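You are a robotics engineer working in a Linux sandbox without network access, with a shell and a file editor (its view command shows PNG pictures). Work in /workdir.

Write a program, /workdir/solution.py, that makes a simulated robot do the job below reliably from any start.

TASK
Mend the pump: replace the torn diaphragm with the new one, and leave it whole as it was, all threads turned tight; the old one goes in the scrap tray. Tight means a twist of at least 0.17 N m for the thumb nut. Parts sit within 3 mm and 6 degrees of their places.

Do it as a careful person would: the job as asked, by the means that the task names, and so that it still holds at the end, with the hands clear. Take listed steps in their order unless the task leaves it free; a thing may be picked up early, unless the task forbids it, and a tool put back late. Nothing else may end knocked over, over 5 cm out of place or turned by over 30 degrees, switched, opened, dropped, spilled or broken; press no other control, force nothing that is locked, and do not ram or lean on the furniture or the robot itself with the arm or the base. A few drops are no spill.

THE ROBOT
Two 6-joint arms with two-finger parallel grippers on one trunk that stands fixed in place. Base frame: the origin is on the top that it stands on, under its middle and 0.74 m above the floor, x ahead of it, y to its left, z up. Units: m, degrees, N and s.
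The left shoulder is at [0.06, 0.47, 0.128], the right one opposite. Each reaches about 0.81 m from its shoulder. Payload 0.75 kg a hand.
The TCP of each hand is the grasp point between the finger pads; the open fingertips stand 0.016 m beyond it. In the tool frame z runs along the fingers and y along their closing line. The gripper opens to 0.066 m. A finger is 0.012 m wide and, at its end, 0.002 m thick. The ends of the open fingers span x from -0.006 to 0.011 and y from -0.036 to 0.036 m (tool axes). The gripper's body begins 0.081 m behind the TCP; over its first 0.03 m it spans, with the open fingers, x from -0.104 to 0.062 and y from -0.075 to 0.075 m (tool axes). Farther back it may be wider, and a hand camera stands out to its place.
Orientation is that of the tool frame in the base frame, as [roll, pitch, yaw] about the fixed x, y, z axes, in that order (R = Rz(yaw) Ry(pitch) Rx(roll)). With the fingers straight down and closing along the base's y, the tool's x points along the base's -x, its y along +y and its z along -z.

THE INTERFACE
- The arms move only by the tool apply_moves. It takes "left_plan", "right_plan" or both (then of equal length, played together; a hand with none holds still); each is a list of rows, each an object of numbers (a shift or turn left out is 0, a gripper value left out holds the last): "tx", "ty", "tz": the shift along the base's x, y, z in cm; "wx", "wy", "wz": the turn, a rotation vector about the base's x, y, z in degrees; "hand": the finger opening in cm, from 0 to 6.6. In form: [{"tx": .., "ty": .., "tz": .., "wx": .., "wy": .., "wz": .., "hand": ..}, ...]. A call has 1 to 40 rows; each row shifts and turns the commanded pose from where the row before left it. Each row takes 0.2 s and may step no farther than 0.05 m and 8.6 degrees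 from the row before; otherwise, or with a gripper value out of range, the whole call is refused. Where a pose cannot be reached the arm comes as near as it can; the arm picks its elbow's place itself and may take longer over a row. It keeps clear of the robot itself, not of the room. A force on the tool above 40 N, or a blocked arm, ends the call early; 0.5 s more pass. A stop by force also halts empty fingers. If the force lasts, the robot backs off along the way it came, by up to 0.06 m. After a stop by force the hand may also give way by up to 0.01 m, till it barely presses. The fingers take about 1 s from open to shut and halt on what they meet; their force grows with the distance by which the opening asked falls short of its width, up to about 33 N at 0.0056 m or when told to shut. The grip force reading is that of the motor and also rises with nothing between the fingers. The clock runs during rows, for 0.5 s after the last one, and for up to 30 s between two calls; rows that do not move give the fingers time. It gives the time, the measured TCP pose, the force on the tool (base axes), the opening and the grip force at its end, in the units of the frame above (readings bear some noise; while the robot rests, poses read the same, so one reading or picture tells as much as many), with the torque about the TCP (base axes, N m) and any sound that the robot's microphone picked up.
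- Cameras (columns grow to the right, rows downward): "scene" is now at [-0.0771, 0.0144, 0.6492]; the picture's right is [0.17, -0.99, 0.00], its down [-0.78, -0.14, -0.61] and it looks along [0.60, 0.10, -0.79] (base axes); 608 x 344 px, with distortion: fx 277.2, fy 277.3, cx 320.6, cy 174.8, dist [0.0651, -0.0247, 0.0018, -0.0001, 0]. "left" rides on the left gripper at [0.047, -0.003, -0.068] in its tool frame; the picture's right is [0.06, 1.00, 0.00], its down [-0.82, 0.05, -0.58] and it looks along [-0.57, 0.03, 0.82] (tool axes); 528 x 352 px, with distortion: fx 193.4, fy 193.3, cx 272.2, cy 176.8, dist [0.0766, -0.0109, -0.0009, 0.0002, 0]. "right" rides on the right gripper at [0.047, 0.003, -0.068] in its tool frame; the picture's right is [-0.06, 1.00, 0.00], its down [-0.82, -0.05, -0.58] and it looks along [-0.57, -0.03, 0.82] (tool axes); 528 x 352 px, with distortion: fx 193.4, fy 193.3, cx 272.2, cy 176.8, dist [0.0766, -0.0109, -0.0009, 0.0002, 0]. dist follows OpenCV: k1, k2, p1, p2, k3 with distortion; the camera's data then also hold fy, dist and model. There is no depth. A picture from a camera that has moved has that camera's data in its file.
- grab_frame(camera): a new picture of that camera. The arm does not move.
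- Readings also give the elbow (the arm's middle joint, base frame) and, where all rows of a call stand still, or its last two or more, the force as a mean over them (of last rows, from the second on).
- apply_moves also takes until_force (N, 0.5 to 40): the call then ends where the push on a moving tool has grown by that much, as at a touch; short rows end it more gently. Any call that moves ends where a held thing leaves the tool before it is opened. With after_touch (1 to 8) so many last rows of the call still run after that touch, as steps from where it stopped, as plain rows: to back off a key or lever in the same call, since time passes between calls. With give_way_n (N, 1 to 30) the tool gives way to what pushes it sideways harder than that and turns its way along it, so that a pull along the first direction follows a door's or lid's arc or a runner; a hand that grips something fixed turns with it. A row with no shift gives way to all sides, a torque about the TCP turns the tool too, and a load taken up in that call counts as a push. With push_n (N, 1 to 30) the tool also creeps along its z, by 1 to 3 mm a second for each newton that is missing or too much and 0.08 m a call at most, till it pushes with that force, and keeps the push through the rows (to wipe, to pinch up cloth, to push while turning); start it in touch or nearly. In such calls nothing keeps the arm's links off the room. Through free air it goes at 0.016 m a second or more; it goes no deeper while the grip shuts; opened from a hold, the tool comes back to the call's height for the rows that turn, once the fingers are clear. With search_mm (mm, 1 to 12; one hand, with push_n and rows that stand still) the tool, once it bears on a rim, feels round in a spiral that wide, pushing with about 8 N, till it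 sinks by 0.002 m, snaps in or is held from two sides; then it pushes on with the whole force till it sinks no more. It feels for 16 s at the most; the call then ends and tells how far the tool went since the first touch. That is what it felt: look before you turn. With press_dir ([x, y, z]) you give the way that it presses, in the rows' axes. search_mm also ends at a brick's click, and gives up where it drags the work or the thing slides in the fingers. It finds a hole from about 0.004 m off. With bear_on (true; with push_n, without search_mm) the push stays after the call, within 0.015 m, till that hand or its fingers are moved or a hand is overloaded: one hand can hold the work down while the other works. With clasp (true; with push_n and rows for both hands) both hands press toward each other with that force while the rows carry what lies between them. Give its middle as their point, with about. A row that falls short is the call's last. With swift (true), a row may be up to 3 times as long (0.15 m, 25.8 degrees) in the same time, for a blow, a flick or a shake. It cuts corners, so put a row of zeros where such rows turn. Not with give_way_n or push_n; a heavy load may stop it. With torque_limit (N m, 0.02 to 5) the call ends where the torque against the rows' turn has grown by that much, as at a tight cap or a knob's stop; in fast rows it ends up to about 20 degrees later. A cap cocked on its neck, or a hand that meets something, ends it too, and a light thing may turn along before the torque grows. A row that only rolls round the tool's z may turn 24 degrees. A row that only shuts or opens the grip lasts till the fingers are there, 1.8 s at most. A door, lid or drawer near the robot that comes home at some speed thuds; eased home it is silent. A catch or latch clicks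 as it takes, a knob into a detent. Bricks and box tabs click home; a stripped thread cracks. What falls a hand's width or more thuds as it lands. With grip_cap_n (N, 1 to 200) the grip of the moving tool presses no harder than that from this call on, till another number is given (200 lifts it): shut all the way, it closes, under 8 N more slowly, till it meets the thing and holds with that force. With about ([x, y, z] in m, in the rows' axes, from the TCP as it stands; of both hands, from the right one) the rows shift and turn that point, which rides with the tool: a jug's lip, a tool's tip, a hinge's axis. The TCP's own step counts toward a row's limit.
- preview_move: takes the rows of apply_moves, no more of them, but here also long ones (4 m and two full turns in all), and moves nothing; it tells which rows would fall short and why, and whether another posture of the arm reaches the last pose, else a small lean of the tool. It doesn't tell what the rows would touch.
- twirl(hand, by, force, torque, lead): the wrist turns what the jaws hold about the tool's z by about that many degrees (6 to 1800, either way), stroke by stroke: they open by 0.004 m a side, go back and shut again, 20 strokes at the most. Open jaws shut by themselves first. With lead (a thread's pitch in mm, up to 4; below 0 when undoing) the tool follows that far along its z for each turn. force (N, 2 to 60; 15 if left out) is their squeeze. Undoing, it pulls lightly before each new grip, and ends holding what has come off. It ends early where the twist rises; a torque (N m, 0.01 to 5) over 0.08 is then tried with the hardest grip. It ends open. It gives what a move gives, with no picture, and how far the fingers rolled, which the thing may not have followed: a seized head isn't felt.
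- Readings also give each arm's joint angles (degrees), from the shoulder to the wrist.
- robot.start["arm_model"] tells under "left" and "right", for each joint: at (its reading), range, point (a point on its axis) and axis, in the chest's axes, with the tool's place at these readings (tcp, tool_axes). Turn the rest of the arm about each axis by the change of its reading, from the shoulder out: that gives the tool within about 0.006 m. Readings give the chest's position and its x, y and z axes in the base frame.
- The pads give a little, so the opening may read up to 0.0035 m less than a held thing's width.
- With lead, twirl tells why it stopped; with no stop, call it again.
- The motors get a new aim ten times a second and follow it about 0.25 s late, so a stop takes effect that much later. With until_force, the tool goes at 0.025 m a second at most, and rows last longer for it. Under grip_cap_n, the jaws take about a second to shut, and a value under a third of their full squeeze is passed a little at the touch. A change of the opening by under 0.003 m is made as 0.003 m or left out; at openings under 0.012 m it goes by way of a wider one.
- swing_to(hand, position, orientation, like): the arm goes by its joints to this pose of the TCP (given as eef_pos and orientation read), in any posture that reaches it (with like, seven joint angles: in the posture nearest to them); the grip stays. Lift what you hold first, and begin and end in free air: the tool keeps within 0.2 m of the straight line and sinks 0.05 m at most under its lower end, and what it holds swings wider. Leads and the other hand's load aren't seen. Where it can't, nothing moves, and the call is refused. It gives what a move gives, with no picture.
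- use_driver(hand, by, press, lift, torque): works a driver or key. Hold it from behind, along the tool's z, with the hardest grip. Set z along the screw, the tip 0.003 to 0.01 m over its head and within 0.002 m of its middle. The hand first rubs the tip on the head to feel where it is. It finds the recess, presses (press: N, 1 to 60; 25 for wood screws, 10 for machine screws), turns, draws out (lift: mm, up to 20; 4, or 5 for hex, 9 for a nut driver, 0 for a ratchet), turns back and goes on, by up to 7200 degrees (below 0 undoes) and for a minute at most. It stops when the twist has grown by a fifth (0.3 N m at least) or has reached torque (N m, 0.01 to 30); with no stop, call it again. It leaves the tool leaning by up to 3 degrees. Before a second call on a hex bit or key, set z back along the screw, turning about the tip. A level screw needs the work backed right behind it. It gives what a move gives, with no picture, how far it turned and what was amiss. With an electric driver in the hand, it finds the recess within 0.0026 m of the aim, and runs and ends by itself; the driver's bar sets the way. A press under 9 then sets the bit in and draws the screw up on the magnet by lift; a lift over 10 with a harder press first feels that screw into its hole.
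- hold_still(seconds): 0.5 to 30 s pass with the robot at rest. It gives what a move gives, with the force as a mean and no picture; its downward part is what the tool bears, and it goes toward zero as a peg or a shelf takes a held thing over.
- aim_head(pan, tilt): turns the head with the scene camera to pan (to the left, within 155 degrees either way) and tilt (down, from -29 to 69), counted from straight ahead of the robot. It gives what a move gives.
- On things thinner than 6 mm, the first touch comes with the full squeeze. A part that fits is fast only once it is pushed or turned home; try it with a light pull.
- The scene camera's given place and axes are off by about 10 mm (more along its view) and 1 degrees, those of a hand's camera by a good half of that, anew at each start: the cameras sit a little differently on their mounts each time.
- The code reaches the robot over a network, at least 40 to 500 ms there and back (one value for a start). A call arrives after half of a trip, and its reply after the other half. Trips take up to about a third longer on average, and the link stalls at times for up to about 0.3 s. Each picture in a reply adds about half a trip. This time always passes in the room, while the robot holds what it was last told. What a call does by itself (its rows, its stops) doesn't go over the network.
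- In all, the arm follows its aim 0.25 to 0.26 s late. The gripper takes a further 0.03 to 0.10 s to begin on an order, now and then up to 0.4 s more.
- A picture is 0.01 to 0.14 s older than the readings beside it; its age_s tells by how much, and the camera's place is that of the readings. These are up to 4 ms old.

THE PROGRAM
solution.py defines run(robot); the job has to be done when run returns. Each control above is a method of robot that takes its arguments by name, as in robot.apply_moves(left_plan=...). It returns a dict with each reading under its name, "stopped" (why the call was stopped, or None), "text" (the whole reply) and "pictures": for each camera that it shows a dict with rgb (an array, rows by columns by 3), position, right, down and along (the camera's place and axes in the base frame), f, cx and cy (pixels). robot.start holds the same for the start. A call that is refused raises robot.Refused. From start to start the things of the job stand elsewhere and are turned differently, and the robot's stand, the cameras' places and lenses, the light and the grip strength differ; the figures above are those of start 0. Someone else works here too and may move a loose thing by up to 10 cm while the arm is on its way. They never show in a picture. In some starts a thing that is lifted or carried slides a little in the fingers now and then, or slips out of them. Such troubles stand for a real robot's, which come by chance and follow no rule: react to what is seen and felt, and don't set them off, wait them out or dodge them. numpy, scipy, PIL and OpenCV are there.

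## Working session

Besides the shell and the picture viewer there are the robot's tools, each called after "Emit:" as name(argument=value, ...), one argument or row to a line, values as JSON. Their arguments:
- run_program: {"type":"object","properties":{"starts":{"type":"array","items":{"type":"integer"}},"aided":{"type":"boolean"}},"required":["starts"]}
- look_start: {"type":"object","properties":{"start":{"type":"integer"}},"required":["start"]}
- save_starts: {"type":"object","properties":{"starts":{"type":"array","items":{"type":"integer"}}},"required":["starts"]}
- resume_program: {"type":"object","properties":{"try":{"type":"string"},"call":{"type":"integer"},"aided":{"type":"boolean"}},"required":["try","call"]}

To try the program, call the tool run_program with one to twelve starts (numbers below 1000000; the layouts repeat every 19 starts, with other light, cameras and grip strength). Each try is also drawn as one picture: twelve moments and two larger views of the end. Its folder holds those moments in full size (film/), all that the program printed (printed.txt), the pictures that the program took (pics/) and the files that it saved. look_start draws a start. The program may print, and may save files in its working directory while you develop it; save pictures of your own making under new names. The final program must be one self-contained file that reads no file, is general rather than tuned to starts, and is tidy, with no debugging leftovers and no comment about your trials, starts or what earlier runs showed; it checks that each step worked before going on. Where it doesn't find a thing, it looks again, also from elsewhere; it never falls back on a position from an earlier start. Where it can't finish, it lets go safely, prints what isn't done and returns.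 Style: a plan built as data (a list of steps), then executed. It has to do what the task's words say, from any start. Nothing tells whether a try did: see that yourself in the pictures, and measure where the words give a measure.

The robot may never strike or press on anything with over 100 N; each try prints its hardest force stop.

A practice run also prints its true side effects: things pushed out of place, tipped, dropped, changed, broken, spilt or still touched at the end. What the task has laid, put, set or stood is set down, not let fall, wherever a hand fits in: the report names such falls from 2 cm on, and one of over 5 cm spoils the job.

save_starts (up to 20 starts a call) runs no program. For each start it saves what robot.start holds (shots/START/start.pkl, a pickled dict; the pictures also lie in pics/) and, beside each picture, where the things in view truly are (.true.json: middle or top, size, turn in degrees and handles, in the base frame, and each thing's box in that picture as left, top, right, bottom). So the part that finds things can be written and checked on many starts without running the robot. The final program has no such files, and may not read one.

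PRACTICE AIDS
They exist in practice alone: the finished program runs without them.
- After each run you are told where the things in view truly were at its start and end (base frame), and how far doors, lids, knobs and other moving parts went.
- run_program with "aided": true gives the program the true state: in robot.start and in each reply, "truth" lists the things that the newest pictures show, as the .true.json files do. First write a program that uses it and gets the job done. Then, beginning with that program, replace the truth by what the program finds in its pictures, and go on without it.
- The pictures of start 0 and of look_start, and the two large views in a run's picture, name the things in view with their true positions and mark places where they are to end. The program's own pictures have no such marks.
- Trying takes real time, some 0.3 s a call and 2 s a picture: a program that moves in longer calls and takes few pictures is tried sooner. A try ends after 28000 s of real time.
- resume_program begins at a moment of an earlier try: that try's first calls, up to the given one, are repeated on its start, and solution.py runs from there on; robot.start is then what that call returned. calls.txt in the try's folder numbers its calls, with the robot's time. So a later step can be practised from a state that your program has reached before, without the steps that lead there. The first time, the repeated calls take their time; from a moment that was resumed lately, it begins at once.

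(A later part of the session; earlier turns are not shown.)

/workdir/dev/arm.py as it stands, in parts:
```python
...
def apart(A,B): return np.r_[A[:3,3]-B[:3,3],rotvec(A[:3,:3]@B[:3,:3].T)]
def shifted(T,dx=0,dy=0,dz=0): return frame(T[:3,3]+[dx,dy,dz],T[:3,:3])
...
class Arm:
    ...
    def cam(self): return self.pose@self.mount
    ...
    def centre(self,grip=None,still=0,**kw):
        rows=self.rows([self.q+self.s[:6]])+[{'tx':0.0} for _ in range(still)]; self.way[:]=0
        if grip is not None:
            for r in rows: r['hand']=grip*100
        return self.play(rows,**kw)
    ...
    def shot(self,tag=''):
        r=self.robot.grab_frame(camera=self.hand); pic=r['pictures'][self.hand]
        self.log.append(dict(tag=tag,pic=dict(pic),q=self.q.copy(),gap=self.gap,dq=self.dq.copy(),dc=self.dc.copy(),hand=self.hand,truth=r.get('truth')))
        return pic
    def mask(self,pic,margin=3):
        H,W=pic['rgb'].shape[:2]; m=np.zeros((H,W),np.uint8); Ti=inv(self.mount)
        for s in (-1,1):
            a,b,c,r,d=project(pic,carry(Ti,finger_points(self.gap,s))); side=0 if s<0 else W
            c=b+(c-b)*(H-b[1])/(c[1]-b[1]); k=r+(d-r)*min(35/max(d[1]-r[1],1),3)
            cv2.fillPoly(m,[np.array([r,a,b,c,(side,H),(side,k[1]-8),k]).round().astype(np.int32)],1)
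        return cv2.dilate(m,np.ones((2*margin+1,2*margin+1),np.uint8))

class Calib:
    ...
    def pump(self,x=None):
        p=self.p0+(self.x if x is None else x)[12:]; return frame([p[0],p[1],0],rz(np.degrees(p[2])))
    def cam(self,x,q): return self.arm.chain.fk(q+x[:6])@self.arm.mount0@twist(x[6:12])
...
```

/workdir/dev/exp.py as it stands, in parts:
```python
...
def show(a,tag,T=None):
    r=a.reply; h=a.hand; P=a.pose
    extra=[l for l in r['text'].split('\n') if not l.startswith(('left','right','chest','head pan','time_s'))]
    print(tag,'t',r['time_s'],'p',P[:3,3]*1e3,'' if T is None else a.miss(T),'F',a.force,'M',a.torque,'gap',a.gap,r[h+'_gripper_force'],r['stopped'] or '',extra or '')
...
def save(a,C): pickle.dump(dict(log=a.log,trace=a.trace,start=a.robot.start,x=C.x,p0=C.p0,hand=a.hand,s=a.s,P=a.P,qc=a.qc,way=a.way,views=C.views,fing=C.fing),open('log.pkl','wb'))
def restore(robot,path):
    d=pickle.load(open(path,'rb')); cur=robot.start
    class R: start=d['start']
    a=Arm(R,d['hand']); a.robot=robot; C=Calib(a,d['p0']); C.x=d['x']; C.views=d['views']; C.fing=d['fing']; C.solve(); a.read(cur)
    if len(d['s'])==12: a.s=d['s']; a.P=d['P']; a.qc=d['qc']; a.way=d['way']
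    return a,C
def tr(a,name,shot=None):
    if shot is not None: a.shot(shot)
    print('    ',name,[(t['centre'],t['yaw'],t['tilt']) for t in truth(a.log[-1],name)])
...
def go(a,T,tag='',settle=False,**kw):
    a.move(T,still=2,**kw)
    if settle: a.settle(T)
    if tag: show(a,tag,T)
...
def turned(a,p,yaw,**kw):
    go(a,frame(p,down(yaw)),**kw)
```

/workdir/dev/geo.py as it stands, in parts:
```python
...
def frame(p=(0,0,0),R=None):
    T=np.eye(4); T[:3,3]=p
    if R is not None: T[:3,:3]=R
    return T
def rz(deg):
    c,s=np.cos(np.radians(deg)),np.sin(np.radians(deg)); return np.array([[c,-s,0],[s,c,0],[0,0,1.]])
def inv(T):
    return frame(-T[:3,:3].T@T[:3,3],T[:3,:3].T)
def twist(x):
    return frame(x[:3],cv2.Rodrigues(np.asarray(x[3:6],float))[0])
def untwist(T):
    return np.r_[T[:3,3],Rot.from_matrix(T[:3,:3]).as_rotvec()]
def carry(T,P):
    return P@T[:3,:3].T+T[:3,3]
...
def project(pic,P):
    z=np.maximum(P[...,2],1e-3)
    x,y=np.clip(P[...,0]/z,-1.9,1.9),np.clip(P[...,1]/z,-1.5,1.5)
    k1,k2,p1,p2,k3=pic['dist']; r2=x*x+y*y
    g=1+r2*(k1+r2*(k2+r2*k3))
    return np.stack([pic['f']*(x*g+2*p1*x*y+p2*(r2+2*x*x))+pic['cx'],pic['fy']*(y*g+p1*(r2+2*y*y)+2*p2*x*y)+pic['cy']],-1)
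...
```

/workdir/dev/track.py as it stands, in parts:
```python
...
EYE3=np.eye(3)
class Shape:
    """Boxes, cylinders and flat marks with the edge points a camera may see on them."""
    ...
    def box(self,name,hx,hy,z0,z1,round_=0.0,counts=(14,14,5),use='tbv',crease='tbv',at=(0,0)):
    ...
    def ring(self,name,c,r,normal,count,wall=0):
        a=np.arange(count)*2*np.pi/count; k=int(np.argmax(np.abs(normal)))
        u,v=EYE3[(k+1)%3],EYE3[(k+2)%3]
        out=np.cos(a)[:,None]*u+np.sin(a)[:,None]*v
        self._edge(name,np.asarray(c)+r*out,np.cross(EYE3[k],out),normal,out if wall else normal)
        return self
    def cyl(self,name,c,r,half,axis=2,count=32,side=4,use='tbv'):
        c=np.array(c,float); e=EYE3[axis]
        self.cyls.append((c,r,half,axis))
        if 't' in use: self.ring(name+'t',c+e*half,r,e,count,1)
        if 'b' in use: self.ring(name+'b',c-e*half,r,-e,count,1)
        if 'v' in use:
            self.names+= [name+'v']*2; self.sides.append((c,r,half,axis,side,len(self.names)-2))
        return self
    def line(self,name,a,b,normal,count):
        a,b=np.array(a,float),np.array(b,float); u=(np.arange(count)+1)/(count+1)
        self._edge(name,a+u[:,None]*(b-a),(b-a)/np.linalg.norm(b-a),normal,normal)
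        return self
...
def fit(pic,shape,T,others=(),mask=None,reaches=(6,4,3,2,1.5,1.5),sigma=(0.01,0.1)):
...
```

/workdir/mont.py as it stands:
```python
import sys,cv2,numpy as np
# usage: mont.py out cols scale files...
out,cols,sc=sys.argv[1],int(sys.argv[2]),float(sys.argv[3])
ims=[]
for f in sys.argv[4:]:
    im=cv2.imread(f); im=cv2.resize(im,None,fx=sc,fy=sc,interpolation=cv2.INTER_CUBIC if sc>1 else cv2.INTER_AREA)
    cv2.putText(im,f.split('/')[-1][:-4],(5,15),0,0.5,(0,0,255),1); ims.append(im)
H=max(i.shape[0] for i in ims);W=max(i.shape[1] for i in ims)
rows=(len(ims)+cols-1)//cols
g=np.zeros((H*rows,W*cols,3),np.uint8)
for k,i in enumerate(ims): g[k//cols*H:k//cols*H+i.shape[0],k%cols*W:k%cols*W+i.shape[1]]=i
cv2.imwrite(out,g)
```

Emit:
resume_program(
  try="012_start0",
  call=148,
  aided=true,
)

```text
start 0: the program ran to its end; ended at 525 s after 70 calls; force stops 0; side effects: none; picture: runs/014_start0/film.png
truly, at the start (base frame, m): new diaphragm middle [0.237, -0.078, 0.006], turned 163.0 degrees; valve head middle [0.152, 0.095, 0.124], turned 45.0 degrees; thumb nut middle [0.152, 0.069, 0.146], turned 45.0 degrees; thumb nut middle [0.152, 0.122, 0.146], turned 45.0 degrees; torn diaphragm middle [0.152, 0.095, 0.104], turned 45.0 degrees; mend scrap top [0.401, 0.158, 0.004], turned 76.0 degrees; scrap tray middle [0.401, 0.158, 0.015], turned 76.0 degrees
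truly, at the end (base frame, m): new diaphragm middle [0.237, -0.078, 0.006], turned 163.0 degrees; valve head middle [0.165, 0.29, 0.014], turned 45.0 degrees; thumb nut middle [0.277, 0.202, 0.009], turned 7.0 degrees; thumb nut middle [0.217, 0.221, 0.009], turned -147.0 degrees; torn diaphragm middle [0.401, 0.162, 0.01], turned -14.0 degrees; scrap tray middle [0.401, 0.158, 0.015], turned 76.0 degrees
  torn diaphragm [([0.152, 0.096, 0.104], 45.0, 0)]
above t 473.0 p [152.48  94.75 129.26] [ 0.34 -0.35 -0.74 -0.43 -0.19  0.18] F [ 1.1 -5.1 -0.9] M [ 0.14  0.09 -0.03] gap 0.0661 0.0  
at t 477.9 p [151.93  94.92 115.34] [-0.21 -0.18  0.34 -0.29 -0.01 -0.14] F [ 1.7 -4.5  0. ] M [0.01 0.   0.  ] gap 0.0661 0.0  
grip t 480.1 p [151.93  94.98 115.39]  F [-0.2 -0.8 -0.1] M [ 0.06  0.03 -0.01] gap 0.0536 10.0  
     torn diaphragm [([0.152, 0.096, 0.104], 45.0, 0)]
lift t 482.1 p [151.47  95.29 126.88] [-0.67  0.19 -3.12  0.14  0.04 -0.05] F [ 0.4 -1.7 -3.5] M [-0.15 -0.02 -0.03] gap 0.0536 9.5  
     torn diaphragm [([0.152, 0.096, 0.116], 45.0, 0)]
lift t 484.4 p [151.57  94.62 150.09] [-0.56 -0.48  0.09  0.25  0.07  0.02] F [ 0.5 -0.7 -3.9] M [-0.13 -0.01  0.01] gap 0.0536 10.2  
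     torn diaphragm [([0.152, 0.096, 0.139], 45.0, 1)]
lift t 487.2 p [152.64  95.9  180.7 ] [ 0.51  0.8   0.7   0.04 -0.19  0.03] F [-0.1 -0.4 -1.7] M [-0.09  0.02 -0.02] gap 0.0536 9.3  
     torn diaphragm [([0.153, 0.097, 0.17], 45.0, 0)]
low t 492.5 p [401.81 157.35  40.45] [ 0.81 -0.65  0.45  0.22  0.01 -0.18] F [ 1.9 -0.3  1.5] M [ 0.06  0.08 -0.04] gap 0.0536 10.2  
     torn diaphragm [([0.401, 0.162, 0.028], -14.0, 0)]
down t 494.9 p [401.71 158.19  21.92] [ 0.71  0.19  1.92 -0.15  0.15  0.2 ] F [ 0.  -0.3 11.6] M [ 0.17  0.12 -0.03] gap 0.0536 9.5  
open t 496.5 p [401.92 156.12  22.63]  F [-1.3  1.  -0.5] M [-0.08 -0.06 -0.02] gap 0.0657 0.0  
     torn diaphragm [([0.401, 0.162, 0.01], -14.0, 0)]
view t 503.4 p [124.73  66.17 189.99] [ 0.88 -0.64 -0.01 -0.12  0.16  0.02] F [-1.2  4.7 -1.6] M [-0.12 -0.02 -0.01] gap 0.0657 0.1  
view t 505.9 p [122.34  96.72 179.93] [ 0.2   1.62 -0.07  0.05 -0.02  0.28] F [ 0.2 -4.7  2.2] M [0.09 0.04 0.03] gap 0.0657 0.0  
view t 508.5 p [130.9  116.55 180.48] [-0.02  0.24  0.48 -0.08 -0.12 -0.23] F [ 1.3 -4.4  1.4] M [ 0.09  0.06 -0.02] gap 0.0657 0.1  
view t 511.0 p [151.98 114.94 168.73] [-0.16 -0.16 -1.27  0.28  0.06 -0.12] F [-0.1  0.4  0.6] M [0.01 0.01 0.01] gap 0.0657 0.0  
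new t 513.8 p [230.76 -55.96 168.8 ] [ -6.24  22.04 -11.2   -0.06   0.05   0.46] F [-2.8  7.1 -1.4] M [0.04 0.01 0.03] gap 0.0657 0.1  
new t 515.6 p [235.64 -78.19  98.79] [-1.36 -0.19 -1.21  0.58  0.04 -0.25] F [-3.4  7.4 -0.8] M [0.11 0.07 0.  ] gap 0.0657 0.1  
new t 524.4 p [236.95 -78.17  47.95] [-0.05 -0.17 -2.05 -0.36 -0.02  0.12] F [  2.9 -10.    0.1] M [ 0.15  0.02 -0.02] gap 0.0657 0.1  
     new diaphragm [([0.237, -0.078, 0.006], 163.0, 0)]
```

```bash
cd /workdir/runs; d=$(ls -d */ | tail -1); echo $d; cat ${d}printed.txt | cut -c1-220 | head -32;  ls ${d}pics/ | grep png | tr '\n' ' '; tail -1 ${d}calls.txt
```

```text
014_start0/
low t 445.2 p [171.09 291.15  37.16] [ 1.09  1.15 -2.84  0.8   0.49  0.11] F [ 0.1 -0.7  2.4] M [0.08 0.06 0.02] gap 0.0536 12.8  
     valve head [([0.167, 0.292, 0.023], 46.0, 1)]
down t 447.0 p [169.7  289.42  28.16] [-0.3  -0.58  1.16 -0.11  0.18  0.1 ] F [ 0.7  0.7 17.8] M [0.13 0.12 0.03] gap 0.0536 12.3  
open t 448.6 p [169.49 289.18  27.83]  F [ 1.1 -0.7 -1.3] M [-0.07  0.02  0.02] gap 0.0661 0.0  
     valve head [([0.165, 0.29, 0.014], 45.0, 0)]
view t 455.1 p [122.51  67.32 185.33] [-1.34  0.51 -4.67  0.42  0.16 -0.04] F [-0.4  5.1 -2.3] M [-0.11 -0.05  0.02] gap 0.0661 0.0  
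     torn diaphragm [([0.152, 0.096, 0.104], 45.0, 0)]
view t 457.6 p [121.72  93.21 178.13] [-0.41 -1.89 -1.87  0.31 -0.15  0.02] F [ 0.9 -6.1  0.4] M [0.12 0.05 0.02] gap 0.0661 0.0  
     torn diaphragm [([0.152, 0.096, 0.104], 45.0, 0)]
view t 460.2 p [129.29 116.09 181.07] [-1.63 -0.23  1.07  0.09  0.11 -0.06] F [ 1.4 -4.7  1.7] M [0.07 0.03 0.02] gap 0.0661 0.0  
     torn diaphragm [([0.152, 0.096, 0.104], 45.0, 0)]
view t 464.1 p [153.75  94.66 170.92] [ 1.61 -0.44  0.92 -0.35 -0.11 -0.07] F [-0.9  2.5 -1.2] M [ 0.11 -0.01  0.  ] gap 0.0661 0.1  
     torn diaphragm [([0.152, 0.096, 0.104], 45.0, 0)]
above t 473.0 p [152.48  94.75 129.26] [ 0.34 -0.35 -0.74 -0.43 -0.19  0.18] F [ 1.1 -5.1 -0.9] M [ 0.14  0.09 -0.03] gap 0.0661 0.0  
at t 477.9 p [151.93  94.92 115.34] [-0.21 -0.18  0.34 -0.29 -0.01 -0.14] F [ 1.7 -4.5  0. ] M [0.01 0.   0.  ] gap 0.0661 0.0  
grip t 480.1 p [151.93  94.98 115.39]  F [-0.2 -0.8 -0.1] M [ 0.06  0.03 -0.01] gap 0.0536 10.0  
     torn diaphragm [([0.152, 0.096, 0.104], 45.0, 0)]
lift t 482.1 p [151.47  95.29 126.88] [-0.67  0.19 -3.12  0.14  0.04 -0.05] F [ 0.4 -1.7 -3.5] M [-0.15 -0.02 -0.03] gap 0.0536 9.5  
     torn diaphragm [([0.152, 0.096, 0.116], 45.0, 0)]
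lift t 484.4 p [151.57  94.62 150.09] [-0.56 -0.48  0.09  0.25  0.07  0.02] F [ 0.5 -0.7 -3.9] M [-0.13 -0.01  0.01] gap 0.0536 10.2  
     torn diaphragm [([0.152, 0.096, 0.139], 45.0, 1)]
lift t 487.2 p [152.64  95.9  180.7 ] [ 0.51  0.8   0.7   0.04 -0.19  0.03] F [-0.1 -0.4 -1.7] M [-0.09  0.02 -0.02] gap 0.0536 9.3  
     torn diaphragm [([0.153, 0.097, 0.17], 45.0, 0)]
low t 492.5 p [401.81 157.35  40.45] [ 0.81 -0.65  0.45  0.22  0.01 -0.18] F [ 1.9 -0.3  1.5] M [ 0.06  0.08 -0.04] gap 0.0536 10.2  
     torn diaphragm [([0.401, 0.162, 0.028], -14.0, 0)]
down t 494.9 p [401.71 158.19  21.92] [ 0.71  0.19  1.92 -0.15  0.15  0.2 ] F [ 0.  -0.3 11.6] M [ 0.17  0.12 -0.03] gap 0.0536 9.5  
open t 496.5 p [401.92 156.12  22.63]  F [-1.3  1.  -0.5] M [-0.08 -0.06 -0.02] gap 0.0657 0.0  
     torn diaphragm [([0.401, 0.162, 0.01], -14.0, 0)]
view t 503.4 p [124.73  66.17 189.99] [ 0.88 -0.64 -0.01 -0.12  0.16  0.02] F [-1.2  4.7 -1.6] M [-0.12 -0.02 -0.01] gap 0.0657 0.1  
view t 505.9 p [122.34  96.72 179.93] [ 0.2   1.62 -0.07  0.05 -0.02  0.28] F [ 0.2 -4.7  2.2] M [0.09 0.04 0.03] gap 0.0657 0.0  
view t 508.5 p [130.9  116.55 180.48] [-0.02  0.24  0.48 -0.08 -0.12 -0.23] F [ 1.3 -4.4  1.4] M [ 0.09  0.06 -0.02] gap 0.0657 0.1  
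view t 511.0 p [151.98 114.94 168.73] [-0.16 -0.16 -1.27  0.28  0.06 -0.12] F [-0.1  0.4  0.6] M [0.01 0.01 0.01] gap 0.0657 0.0  
172_left.png 175_left.png 178_left.png 180_left.png 182_left.png 184_left.png 186_left.png 188_left.png 191_left.png 199_left.png 204_left.png 206_left.png 208_left.png 210_left.png 212_left.png 215_left.png 217_left.png 220_left.png 222_left.png 224_left.png 226_left.png 228_left.png 230_left.png 232_left.png 234_left.png 236_left.png 245_left.png 218 524.5 s grab_frame
```

```bash
cd /workdir/runs; python3 ../mont.py /tmp/m.png 3 1.2 014_start0/pics/{180,182,184,191,204,210,220,226,228,234,236,245}_left.png
```

```text
(no output)
```

View /tmp/m.png

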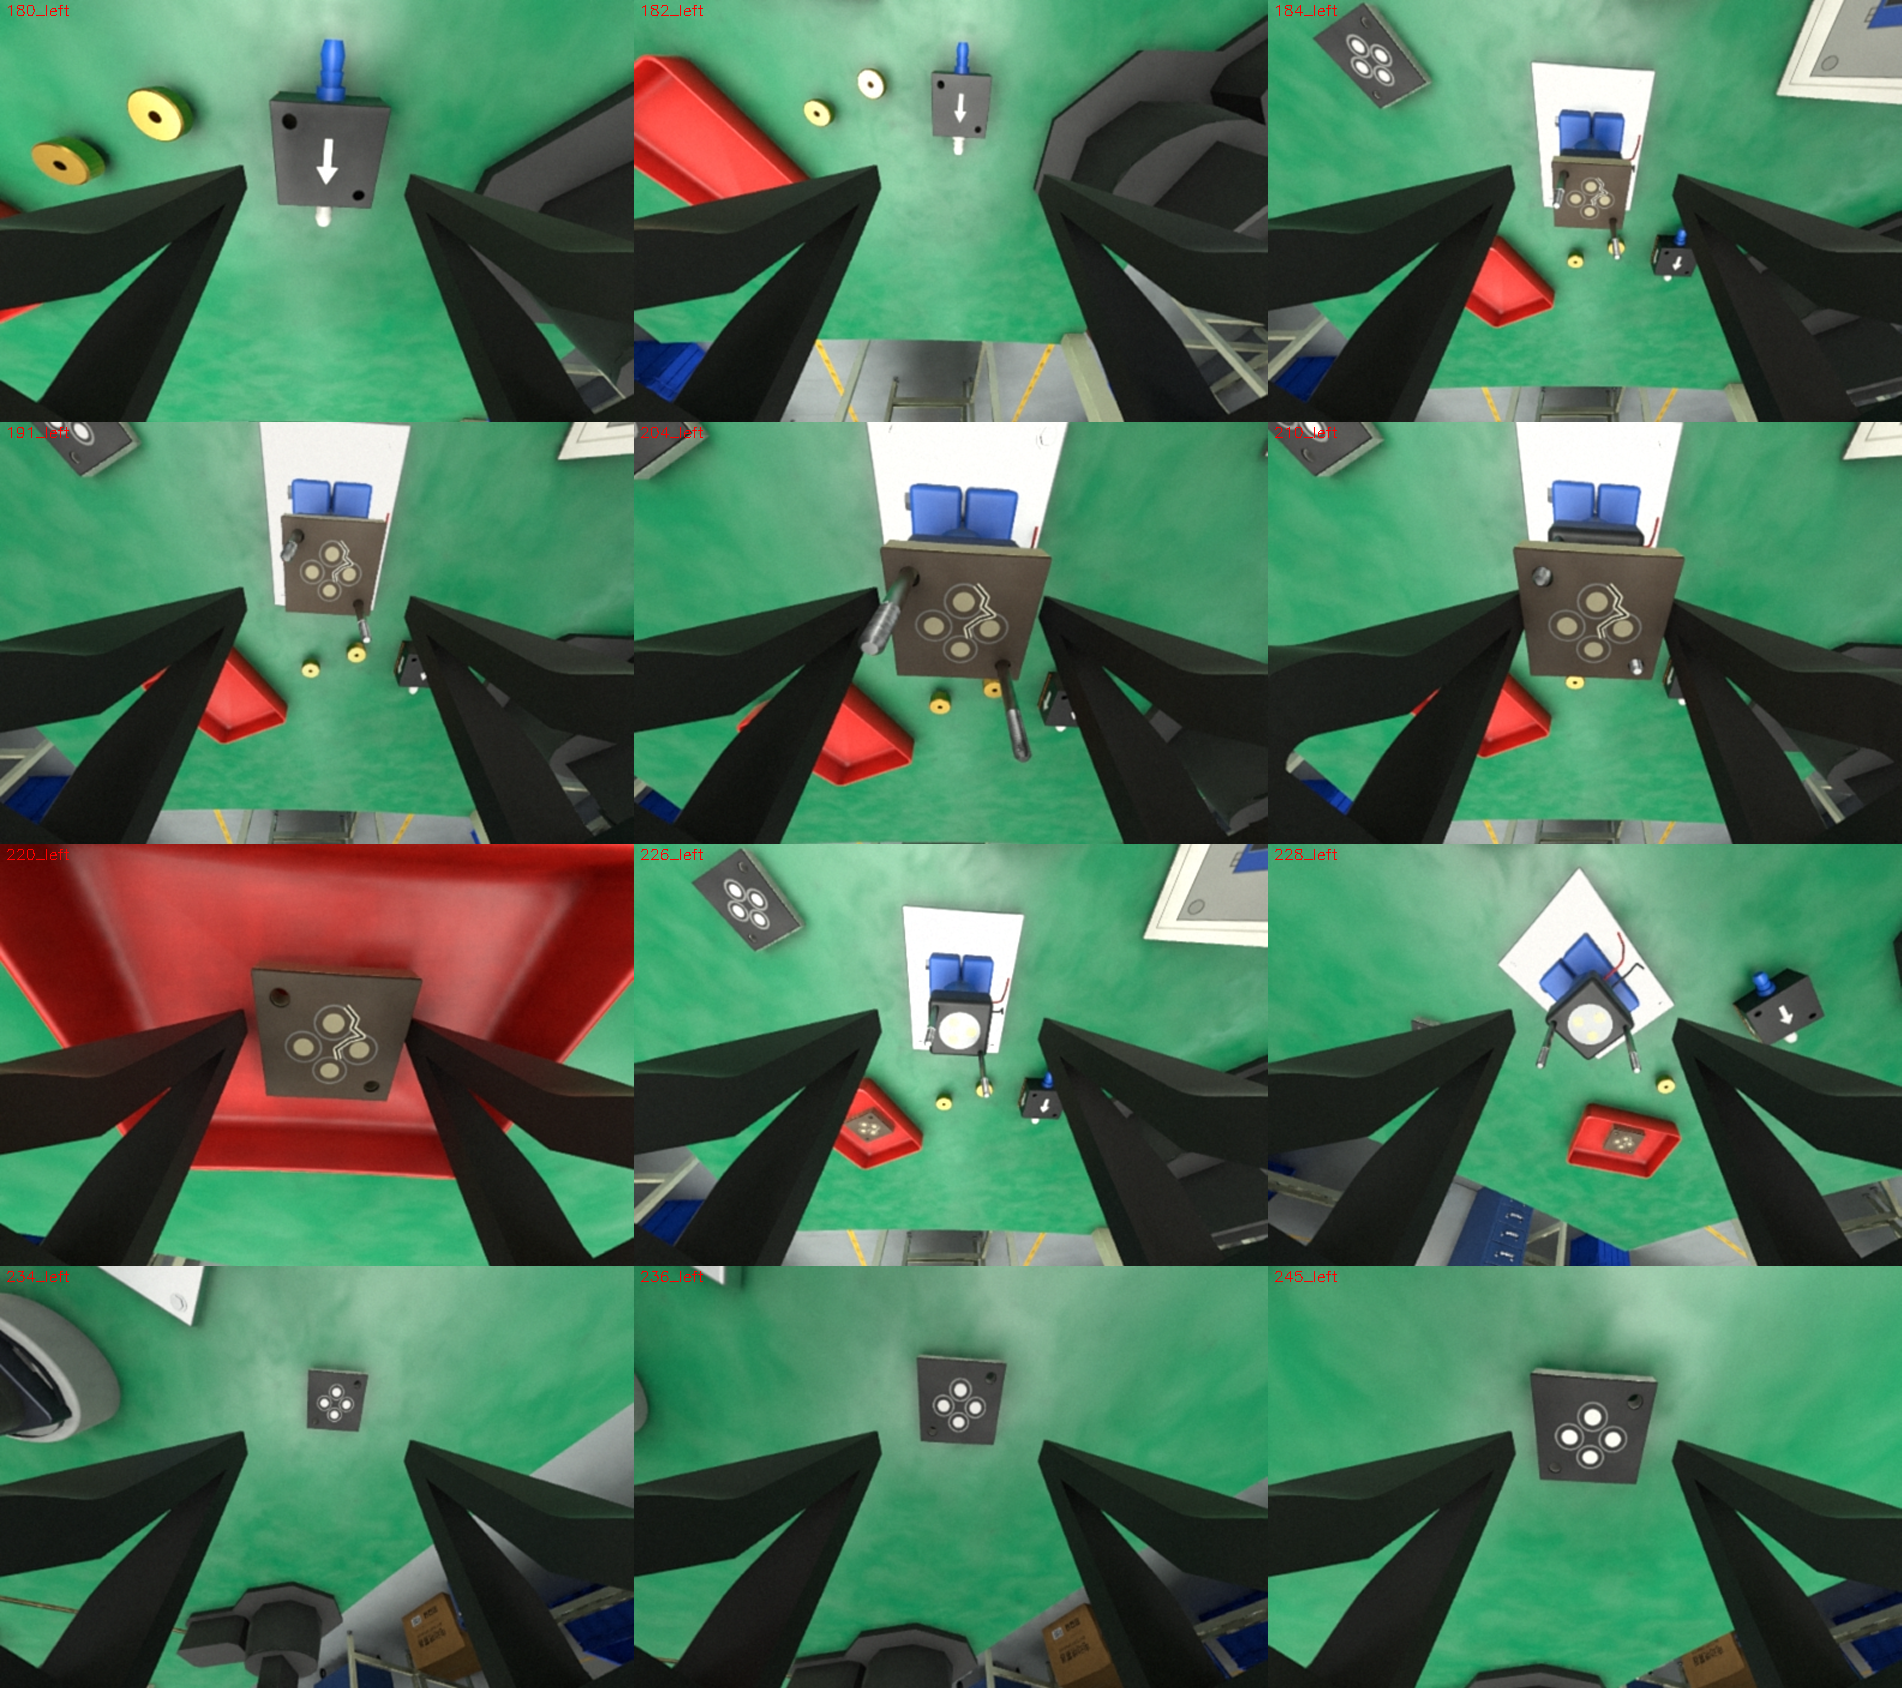

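```bash
cd /workdir/dev; cat > t6.py <<'EOF'
from exp import *
def load(run):
    d=pickle.load(open(f'/workdir/runs/{run}/log.pkl','rb'))
    class R: start=d['start']
    a=Arm(R,d['hand']); return d,a
def at(a,l):
    a.q=l['q']; a.dq=l['dq']; a.dc=l['dc']; a.gap=l['gap']; return l['pic']
def rect(pic,T,z,half=.032,n=640):
    u=(np.arange(n)+.5)/n*2*half-half; X,Y=np.meshgrid(u,-u)
    uv=project(pic,carry(T,np.stack([X,Y,np.full_like(X,z)],-1))).astype(np.float32)
    im=cv2.remap((255*(pic['rgb'][:,:,::-1]/255.)**.6).astype(np.uint8),uv[...,0],uv[...,1],cv2.INTER_CUBIC)
    for k in range(-30,31,5):
        p=int((k*1e-3+half)/2/half*n); im[p,::4]=(0,0,255); im[::4,p]=(0,0,255)
    return im
def best(pic,S,T,mask,n=20,s=(.003,.03),**kw):
    rng=np.random.default_rng(0)
    return max((fit(pic,S,T@twist(np.r_[rng.normal(size=3)*s[0],0,0,rng.normal()*s[1]]*(j>0)),mask=mask,**kw) for j in range(n)),key=lambda r:r[1])
if __name__=='__main__':
    d,a=load('014_start0'); L=d['log']; print([(i,l['tag']) for i,l in enumerate(L)]); out=[]
    for i,name,h,pose in ((26,'new',.012,frame([.237,-.078,0],rz(163))),(2,'head',.028,frame([.165,.29,0],rz(45))),(1,'head',.028,frame([.165,.29,0],rz(45))),(11,'torn',.012,frame([.152,.096,.110],rz(45)))):
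        pic=at(a,L[i]); S=Shape().box('b',.027,.027,0,h,use='t')
        T,q,I=best(pic,S,inv(a.cam)@pose,a.mask(pic),sigma=(.005,.01)); print(name,q,untwist(inv(pose)@a.cam@T)*np.r_[[1e3]*3,[57.3]*3])
        out.append(rect(pic,T,h))
    cv2.imwrite('/tmp/m.png',np.vstack([np.hstack(out[:2]),np.hstack(out[2:])]))
EOF
python3 t6.py
```

```text
[(0, 'low'), (1, 'open'), (2, 'parked'), (3, 'parked'), (4, 'view'), (5, 'view'), (6, 'view'), (7, 'view'), (8, 'above'), (9, 'at'), (10, 'grip'), (11, 'lift'), (12, 'lift'), (13, 'lift'), (14, 'tray'), (15, 'low'), (16, 'open'), (17, 'tray'), (18, 'tray'), (19, 'bare'), (20, 'bare'), (21, 'bare'), (22, 'bare'), (23, 'new'), (24, 'new'), (25, 'new')]Traceback (most recent call last):
  File "/workdir/dev/t6.py", line 21, in <module>
    pic=at(a,L[i]); S=Shape().box('b',.027,.027,0,h,use='t')
             ~^^^
IndexError: list index out of range
```

View /tmp/m.png

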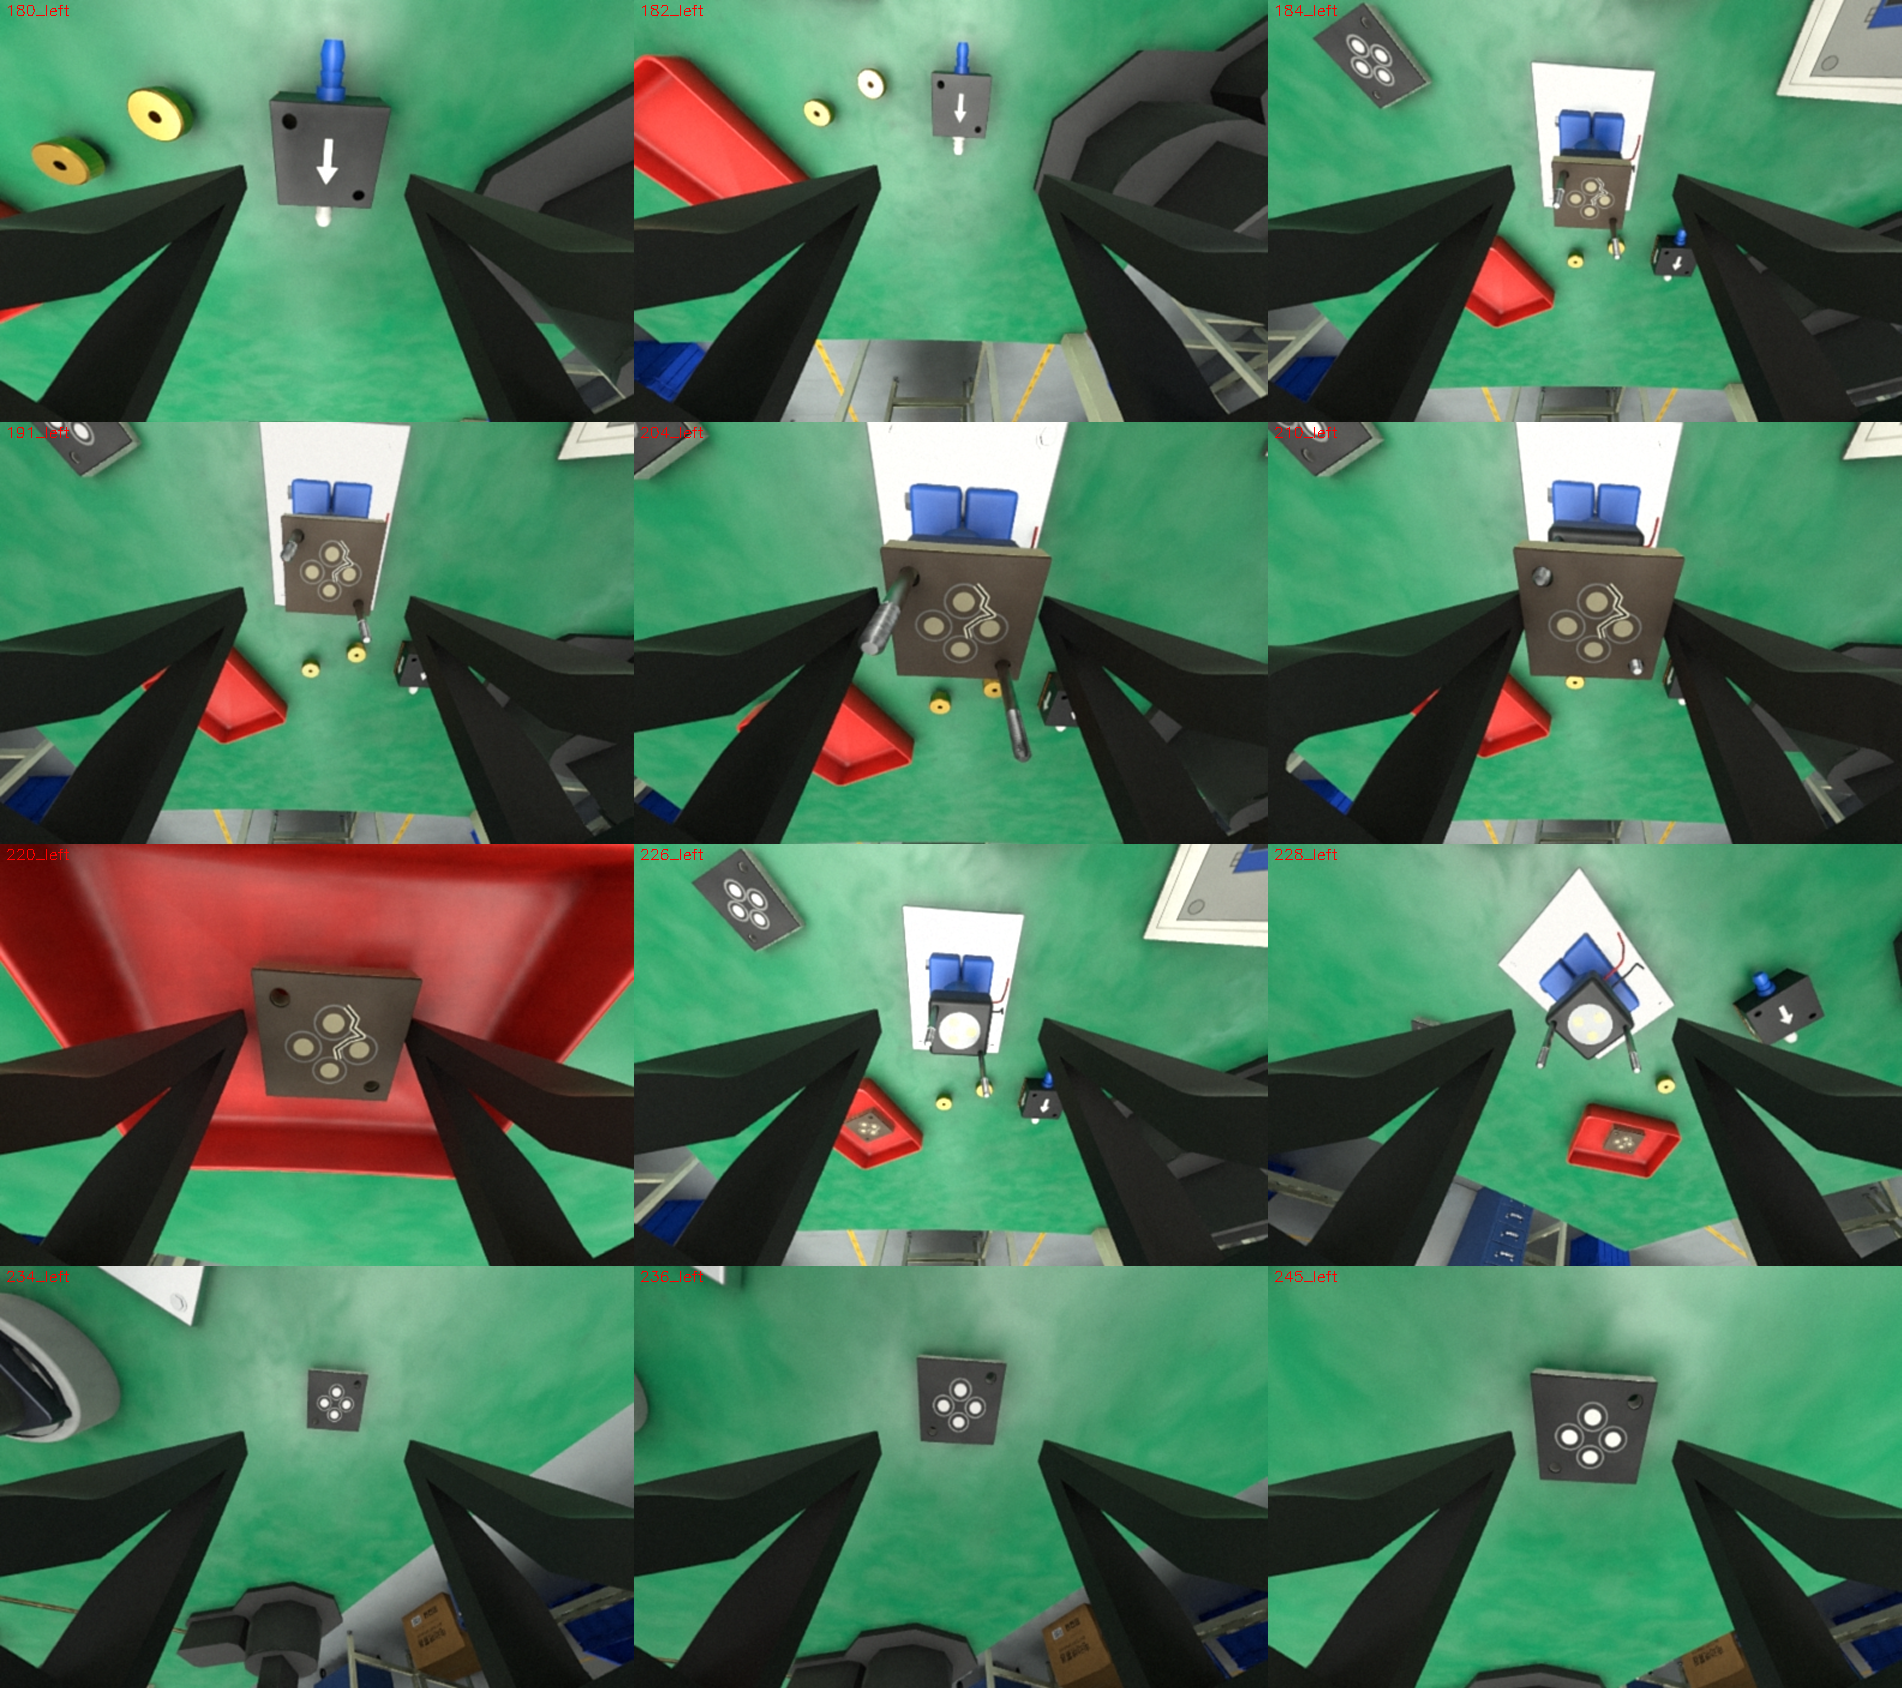

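```bash
cd /workdir/dev; sed -i "s/((26,'new'/((25,'new'/" t6.py; python3 t6.py | tail -4
```

```text
new 1.0 [ 1.59  1.25  0.24  0.1   0.04 -0.33]
head 1.0 [ 1.76 -3.51  1.06 -0.    0.27  0.23]
head 1.0 [ 2.02 -3.64  0.91 -0.17  0.2  -0.04]
torn 0.9545454545454546 [-0.93 -0.1   0.35 -0.04 -0.39 -0.04]
```

View /tmp/m.png

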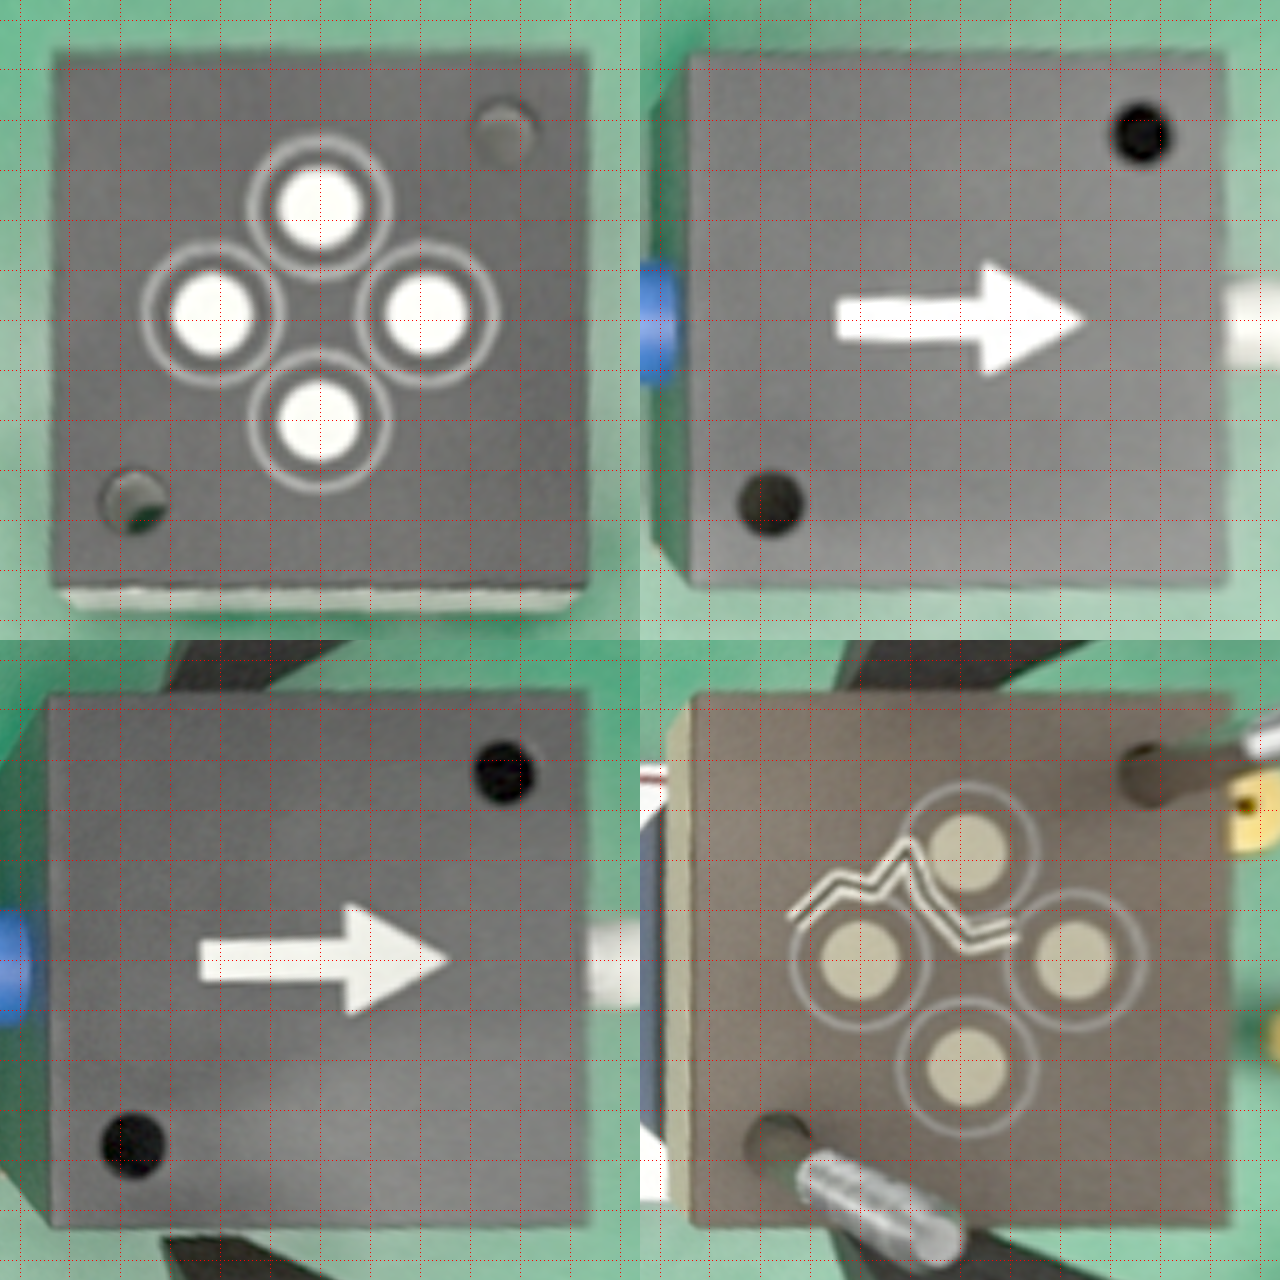

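```bash
cd /workdir/dev; cat > parts.py <<'EOF'
from track import *
UP=EYE3[2]; STUD=.0185
def nut_shape():
    return Shape().cyl('disc',(0,0,.01125),.012,.00525).cyl('boss',(0,0,.003),.006,.003,use='v',side=2).ring('hole',(0,0,.0165),.0026,UP,12)
def diaphragm_shape():
    S=Shape().box('skin',.027,.027,.0107,.012,use='tb',crease='b',counts=(14,14,1)).box('plate',.027,.027,0,.0107,use='bv',crease='',counts=(10,10,2))
    for x,y in ((1,0),(-1,0),(0,1),(0,-1)): S.ring('disc',(x*.0107,y*.0107,.012),.004,UP,12)
    return S
def head_shape():
    S=Shape().box('head',.027,.027,0,.028,counts=(14,14,7),crease='t')
    arrow=[(-.0122,.002),(.0025,.002),(.0025,.0057),(.0128,0)]
    for s in (-1,1):
        S.cyl('port',(s*.038,0,.014),.006,.011,0,use='').ring('hole',(s*STUD,s*STUD,.028),.0033,UP,12)
        for (a,b),n in zip(zip(arrow,arrow[1:]),(6,1,4)): S.line('arrow',(a[0],s*a[1],.028),(b[0],s*b[1],.028),UP,n)
    return S.line('arrow',(-.0122,-.002,.028),(-.0122,.002,.028),UP,2)
def stand_shape():
    S=Shape().box('plate',.0745,.0545,0,.012,.001,(30,22,2),use='tb').box('clamp',.04,.0295,.012,.036,.002,(16,12,4),crease='b')
    S.cyl('motor',(0,0,.055),.017,.019,use='v',side=8).box('body',.024,.024,.074,.098,.0015,(12,12,5),crease='')
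    for s in (-1,1): S.cyl('stud',(s*STUD,s*STUD,.123),.0025,.025,use='v',side=12)
    return S
NUT,DIA,HEAD,STAND=nut_shape(),diaphragm_shape(),head_shape(),stand_shape()
EOF
cat >> exp.py <<'EOF'
from parts import *
def multi(pic,S,T,mask,n=12,s=(.002,.03),others=(),**kw):
    rng=np.random.default_rng(0)
    return max((fit(pic,S,T@twist(np.r_[rng.normal(size=3)*s[0],0,0,rng.normal()*s[1]]*(j>0)),others,mask,**kw) for j in range(n)),key=lambda r:r[1])
MM=np.r_[[1e3]*3,[57.3]*3]
def locate(a,S,pose,tag='',s=(.002,.03),sigma=(.005,.01),others=()):
    pic=a.shot(tag); T,q,I=multi(pic,S,inv(a.cam)@pose,a.mask(pic),s=s,sigma=sigma,others=[(o,inv(a.cam)@To) for o,To in others]); W=a.cam@T
    print('   ',tag,'q %.2f'%q,'diff',apart(W,pose)*MM); return W
def yaw_of(T): return np.degrees(np.arctan2(T[1,0],T[0,0]))
def upright(T): return frame(T[:3,3],rz(yaw_of(T)))
EOF
cd ..; cat > solution.py <<'EOF'
import sys; sys.path.insert(0,'/workdir/dev')
from exp import *
def run(robot):
    a,C=restore(robot,'/workdir/runs/014_start0/log.pkl')
    try:
        P=C.pump(); c=P[:3,3]
        W=locate(a,DIA,frame([.237,-.078,0],rz(163)),'new'); y=yaw_of(W)+90; p=W[:3,3]
        turned(a,p+[0,0,.0178],y,tag='at',settle=True,step=.01); W=locate(a,DIA,W,'at')
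        a.centre(grip=0,still=6,grip_cap_n=12); show(a,'grip'); W=locate(a,DIA,W,'grip'); G=inv(a.pose)@W
        turned(a,p+[0,0,.06],y); turned(a,p*.6+c*.4+[0,0,.185],y)
        seat=P@frame([0,0,.098],rz(180)); 
        go(a,shifted(seat,dz=.065)@inv(G),'over'); W=locate(a,DIA,a.pose@G,'held',sigma=(.003,.05)); G=inv(a.pose)@W
        locate(a,STAND,P,'stand',others=[(DIA,W)])
        go(a,shifted(seat,dz=.055)@inv(G),'above',settle=True); tr(a,'new diaphragm','above')
        for z in (.045,.03,.015,.003,-.001):
            go(a,shifted(seat,dz=z)@inv(G),'down',step=.003,learn=z>0)
        tr(a,'new diaphragm','in'); a.centre(grip=.066,still=4); tr(a,'new diaphragm','in')
        go(a,shifted(a.pose,dz=.08),step=.01)
        p=np.array([.17,.29,0]); turned(a,p+[0,0,.19],45); turned(a,p+[0,0,.07],45)
        W=locate(a,HEAD,frame(p,rz(45)),'head',s=(.004,.03)); p=W[:3,3]; y=yaw_of(W)
        turned(a,p+[0,0,.026],y,tag='at',settle=True,step=.01); W=locate(a,HEAD,W,'at')
        a.centre(grip=0,still=6,grip_cap_n=15); show(a,'grip'); W=locate(a,HEAD,W,'grip'); G=inv(a.pose)@W
        turned(a,p+[0,0,.195],y); seat=P@frame([0,0,.110])
        go(a,shifted(seat,dz=.055)@inv(G),'over'); W=locate(a,HEAD,a.pose@G,'held',sigma=(.003,.05)); G=inv(a.pose)@W
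        locate(a,STAND,P,'stand',others=[(HEAD,W),(DIA,P@frame([0,0,.098]))])
        go(a,shifted(seat,dz=.043)@inv(G),'above',settle=True); tr(a,'valve head','above')
        for z in (.033,.018,.003,-.001):
            go(a,shifted(seat,dz=z)@inv(G),'down',step=.003,learn=z>0)
        tr(a,'valve head','in'); a.centre(grip=.066,still=4); tr(a,'valve head','in')
        go(a,shifted(a.pose,dz=.06),step=.01,grip=.066)
        p=np.array([.22,.22,0]); y=-76; turned(a,p+[0,0,.19],y,grip=.04); turned(a,p+[0,0,.06],y)
        W=locate(a,NUT,frame(p,rz(0)),'nut',s=(.004,.03)); p=W[:3,3]
        turned(a,p+[0,0,.020],y,tag='at',settle=True,step=.01); W=locate(a,NUT,W,'at')
        a.centre(grip=0,still=6,grip_cap_n=15); show(a,'grip'); W=locate(a,NUT,W,'grip'); G=inv(a.pose)@W
        turned(a,p+[0,0,.195],y); seat=P@frame([STUD,STUD,.138],rz(-45))
        go(a,shifted(seat,dz=.025)@inv(G),'over'); W=locate(a,NUT,a.pose@G,'held',sigma=(.003,.02)); G=inv(a.pose)@W; print(G)
        tr(a,'thumb nut','over')
        pickle.dump(G,open('G.pkl','wb'))
    finally: save(a,C)
EOF
```

```text
(no output)
```

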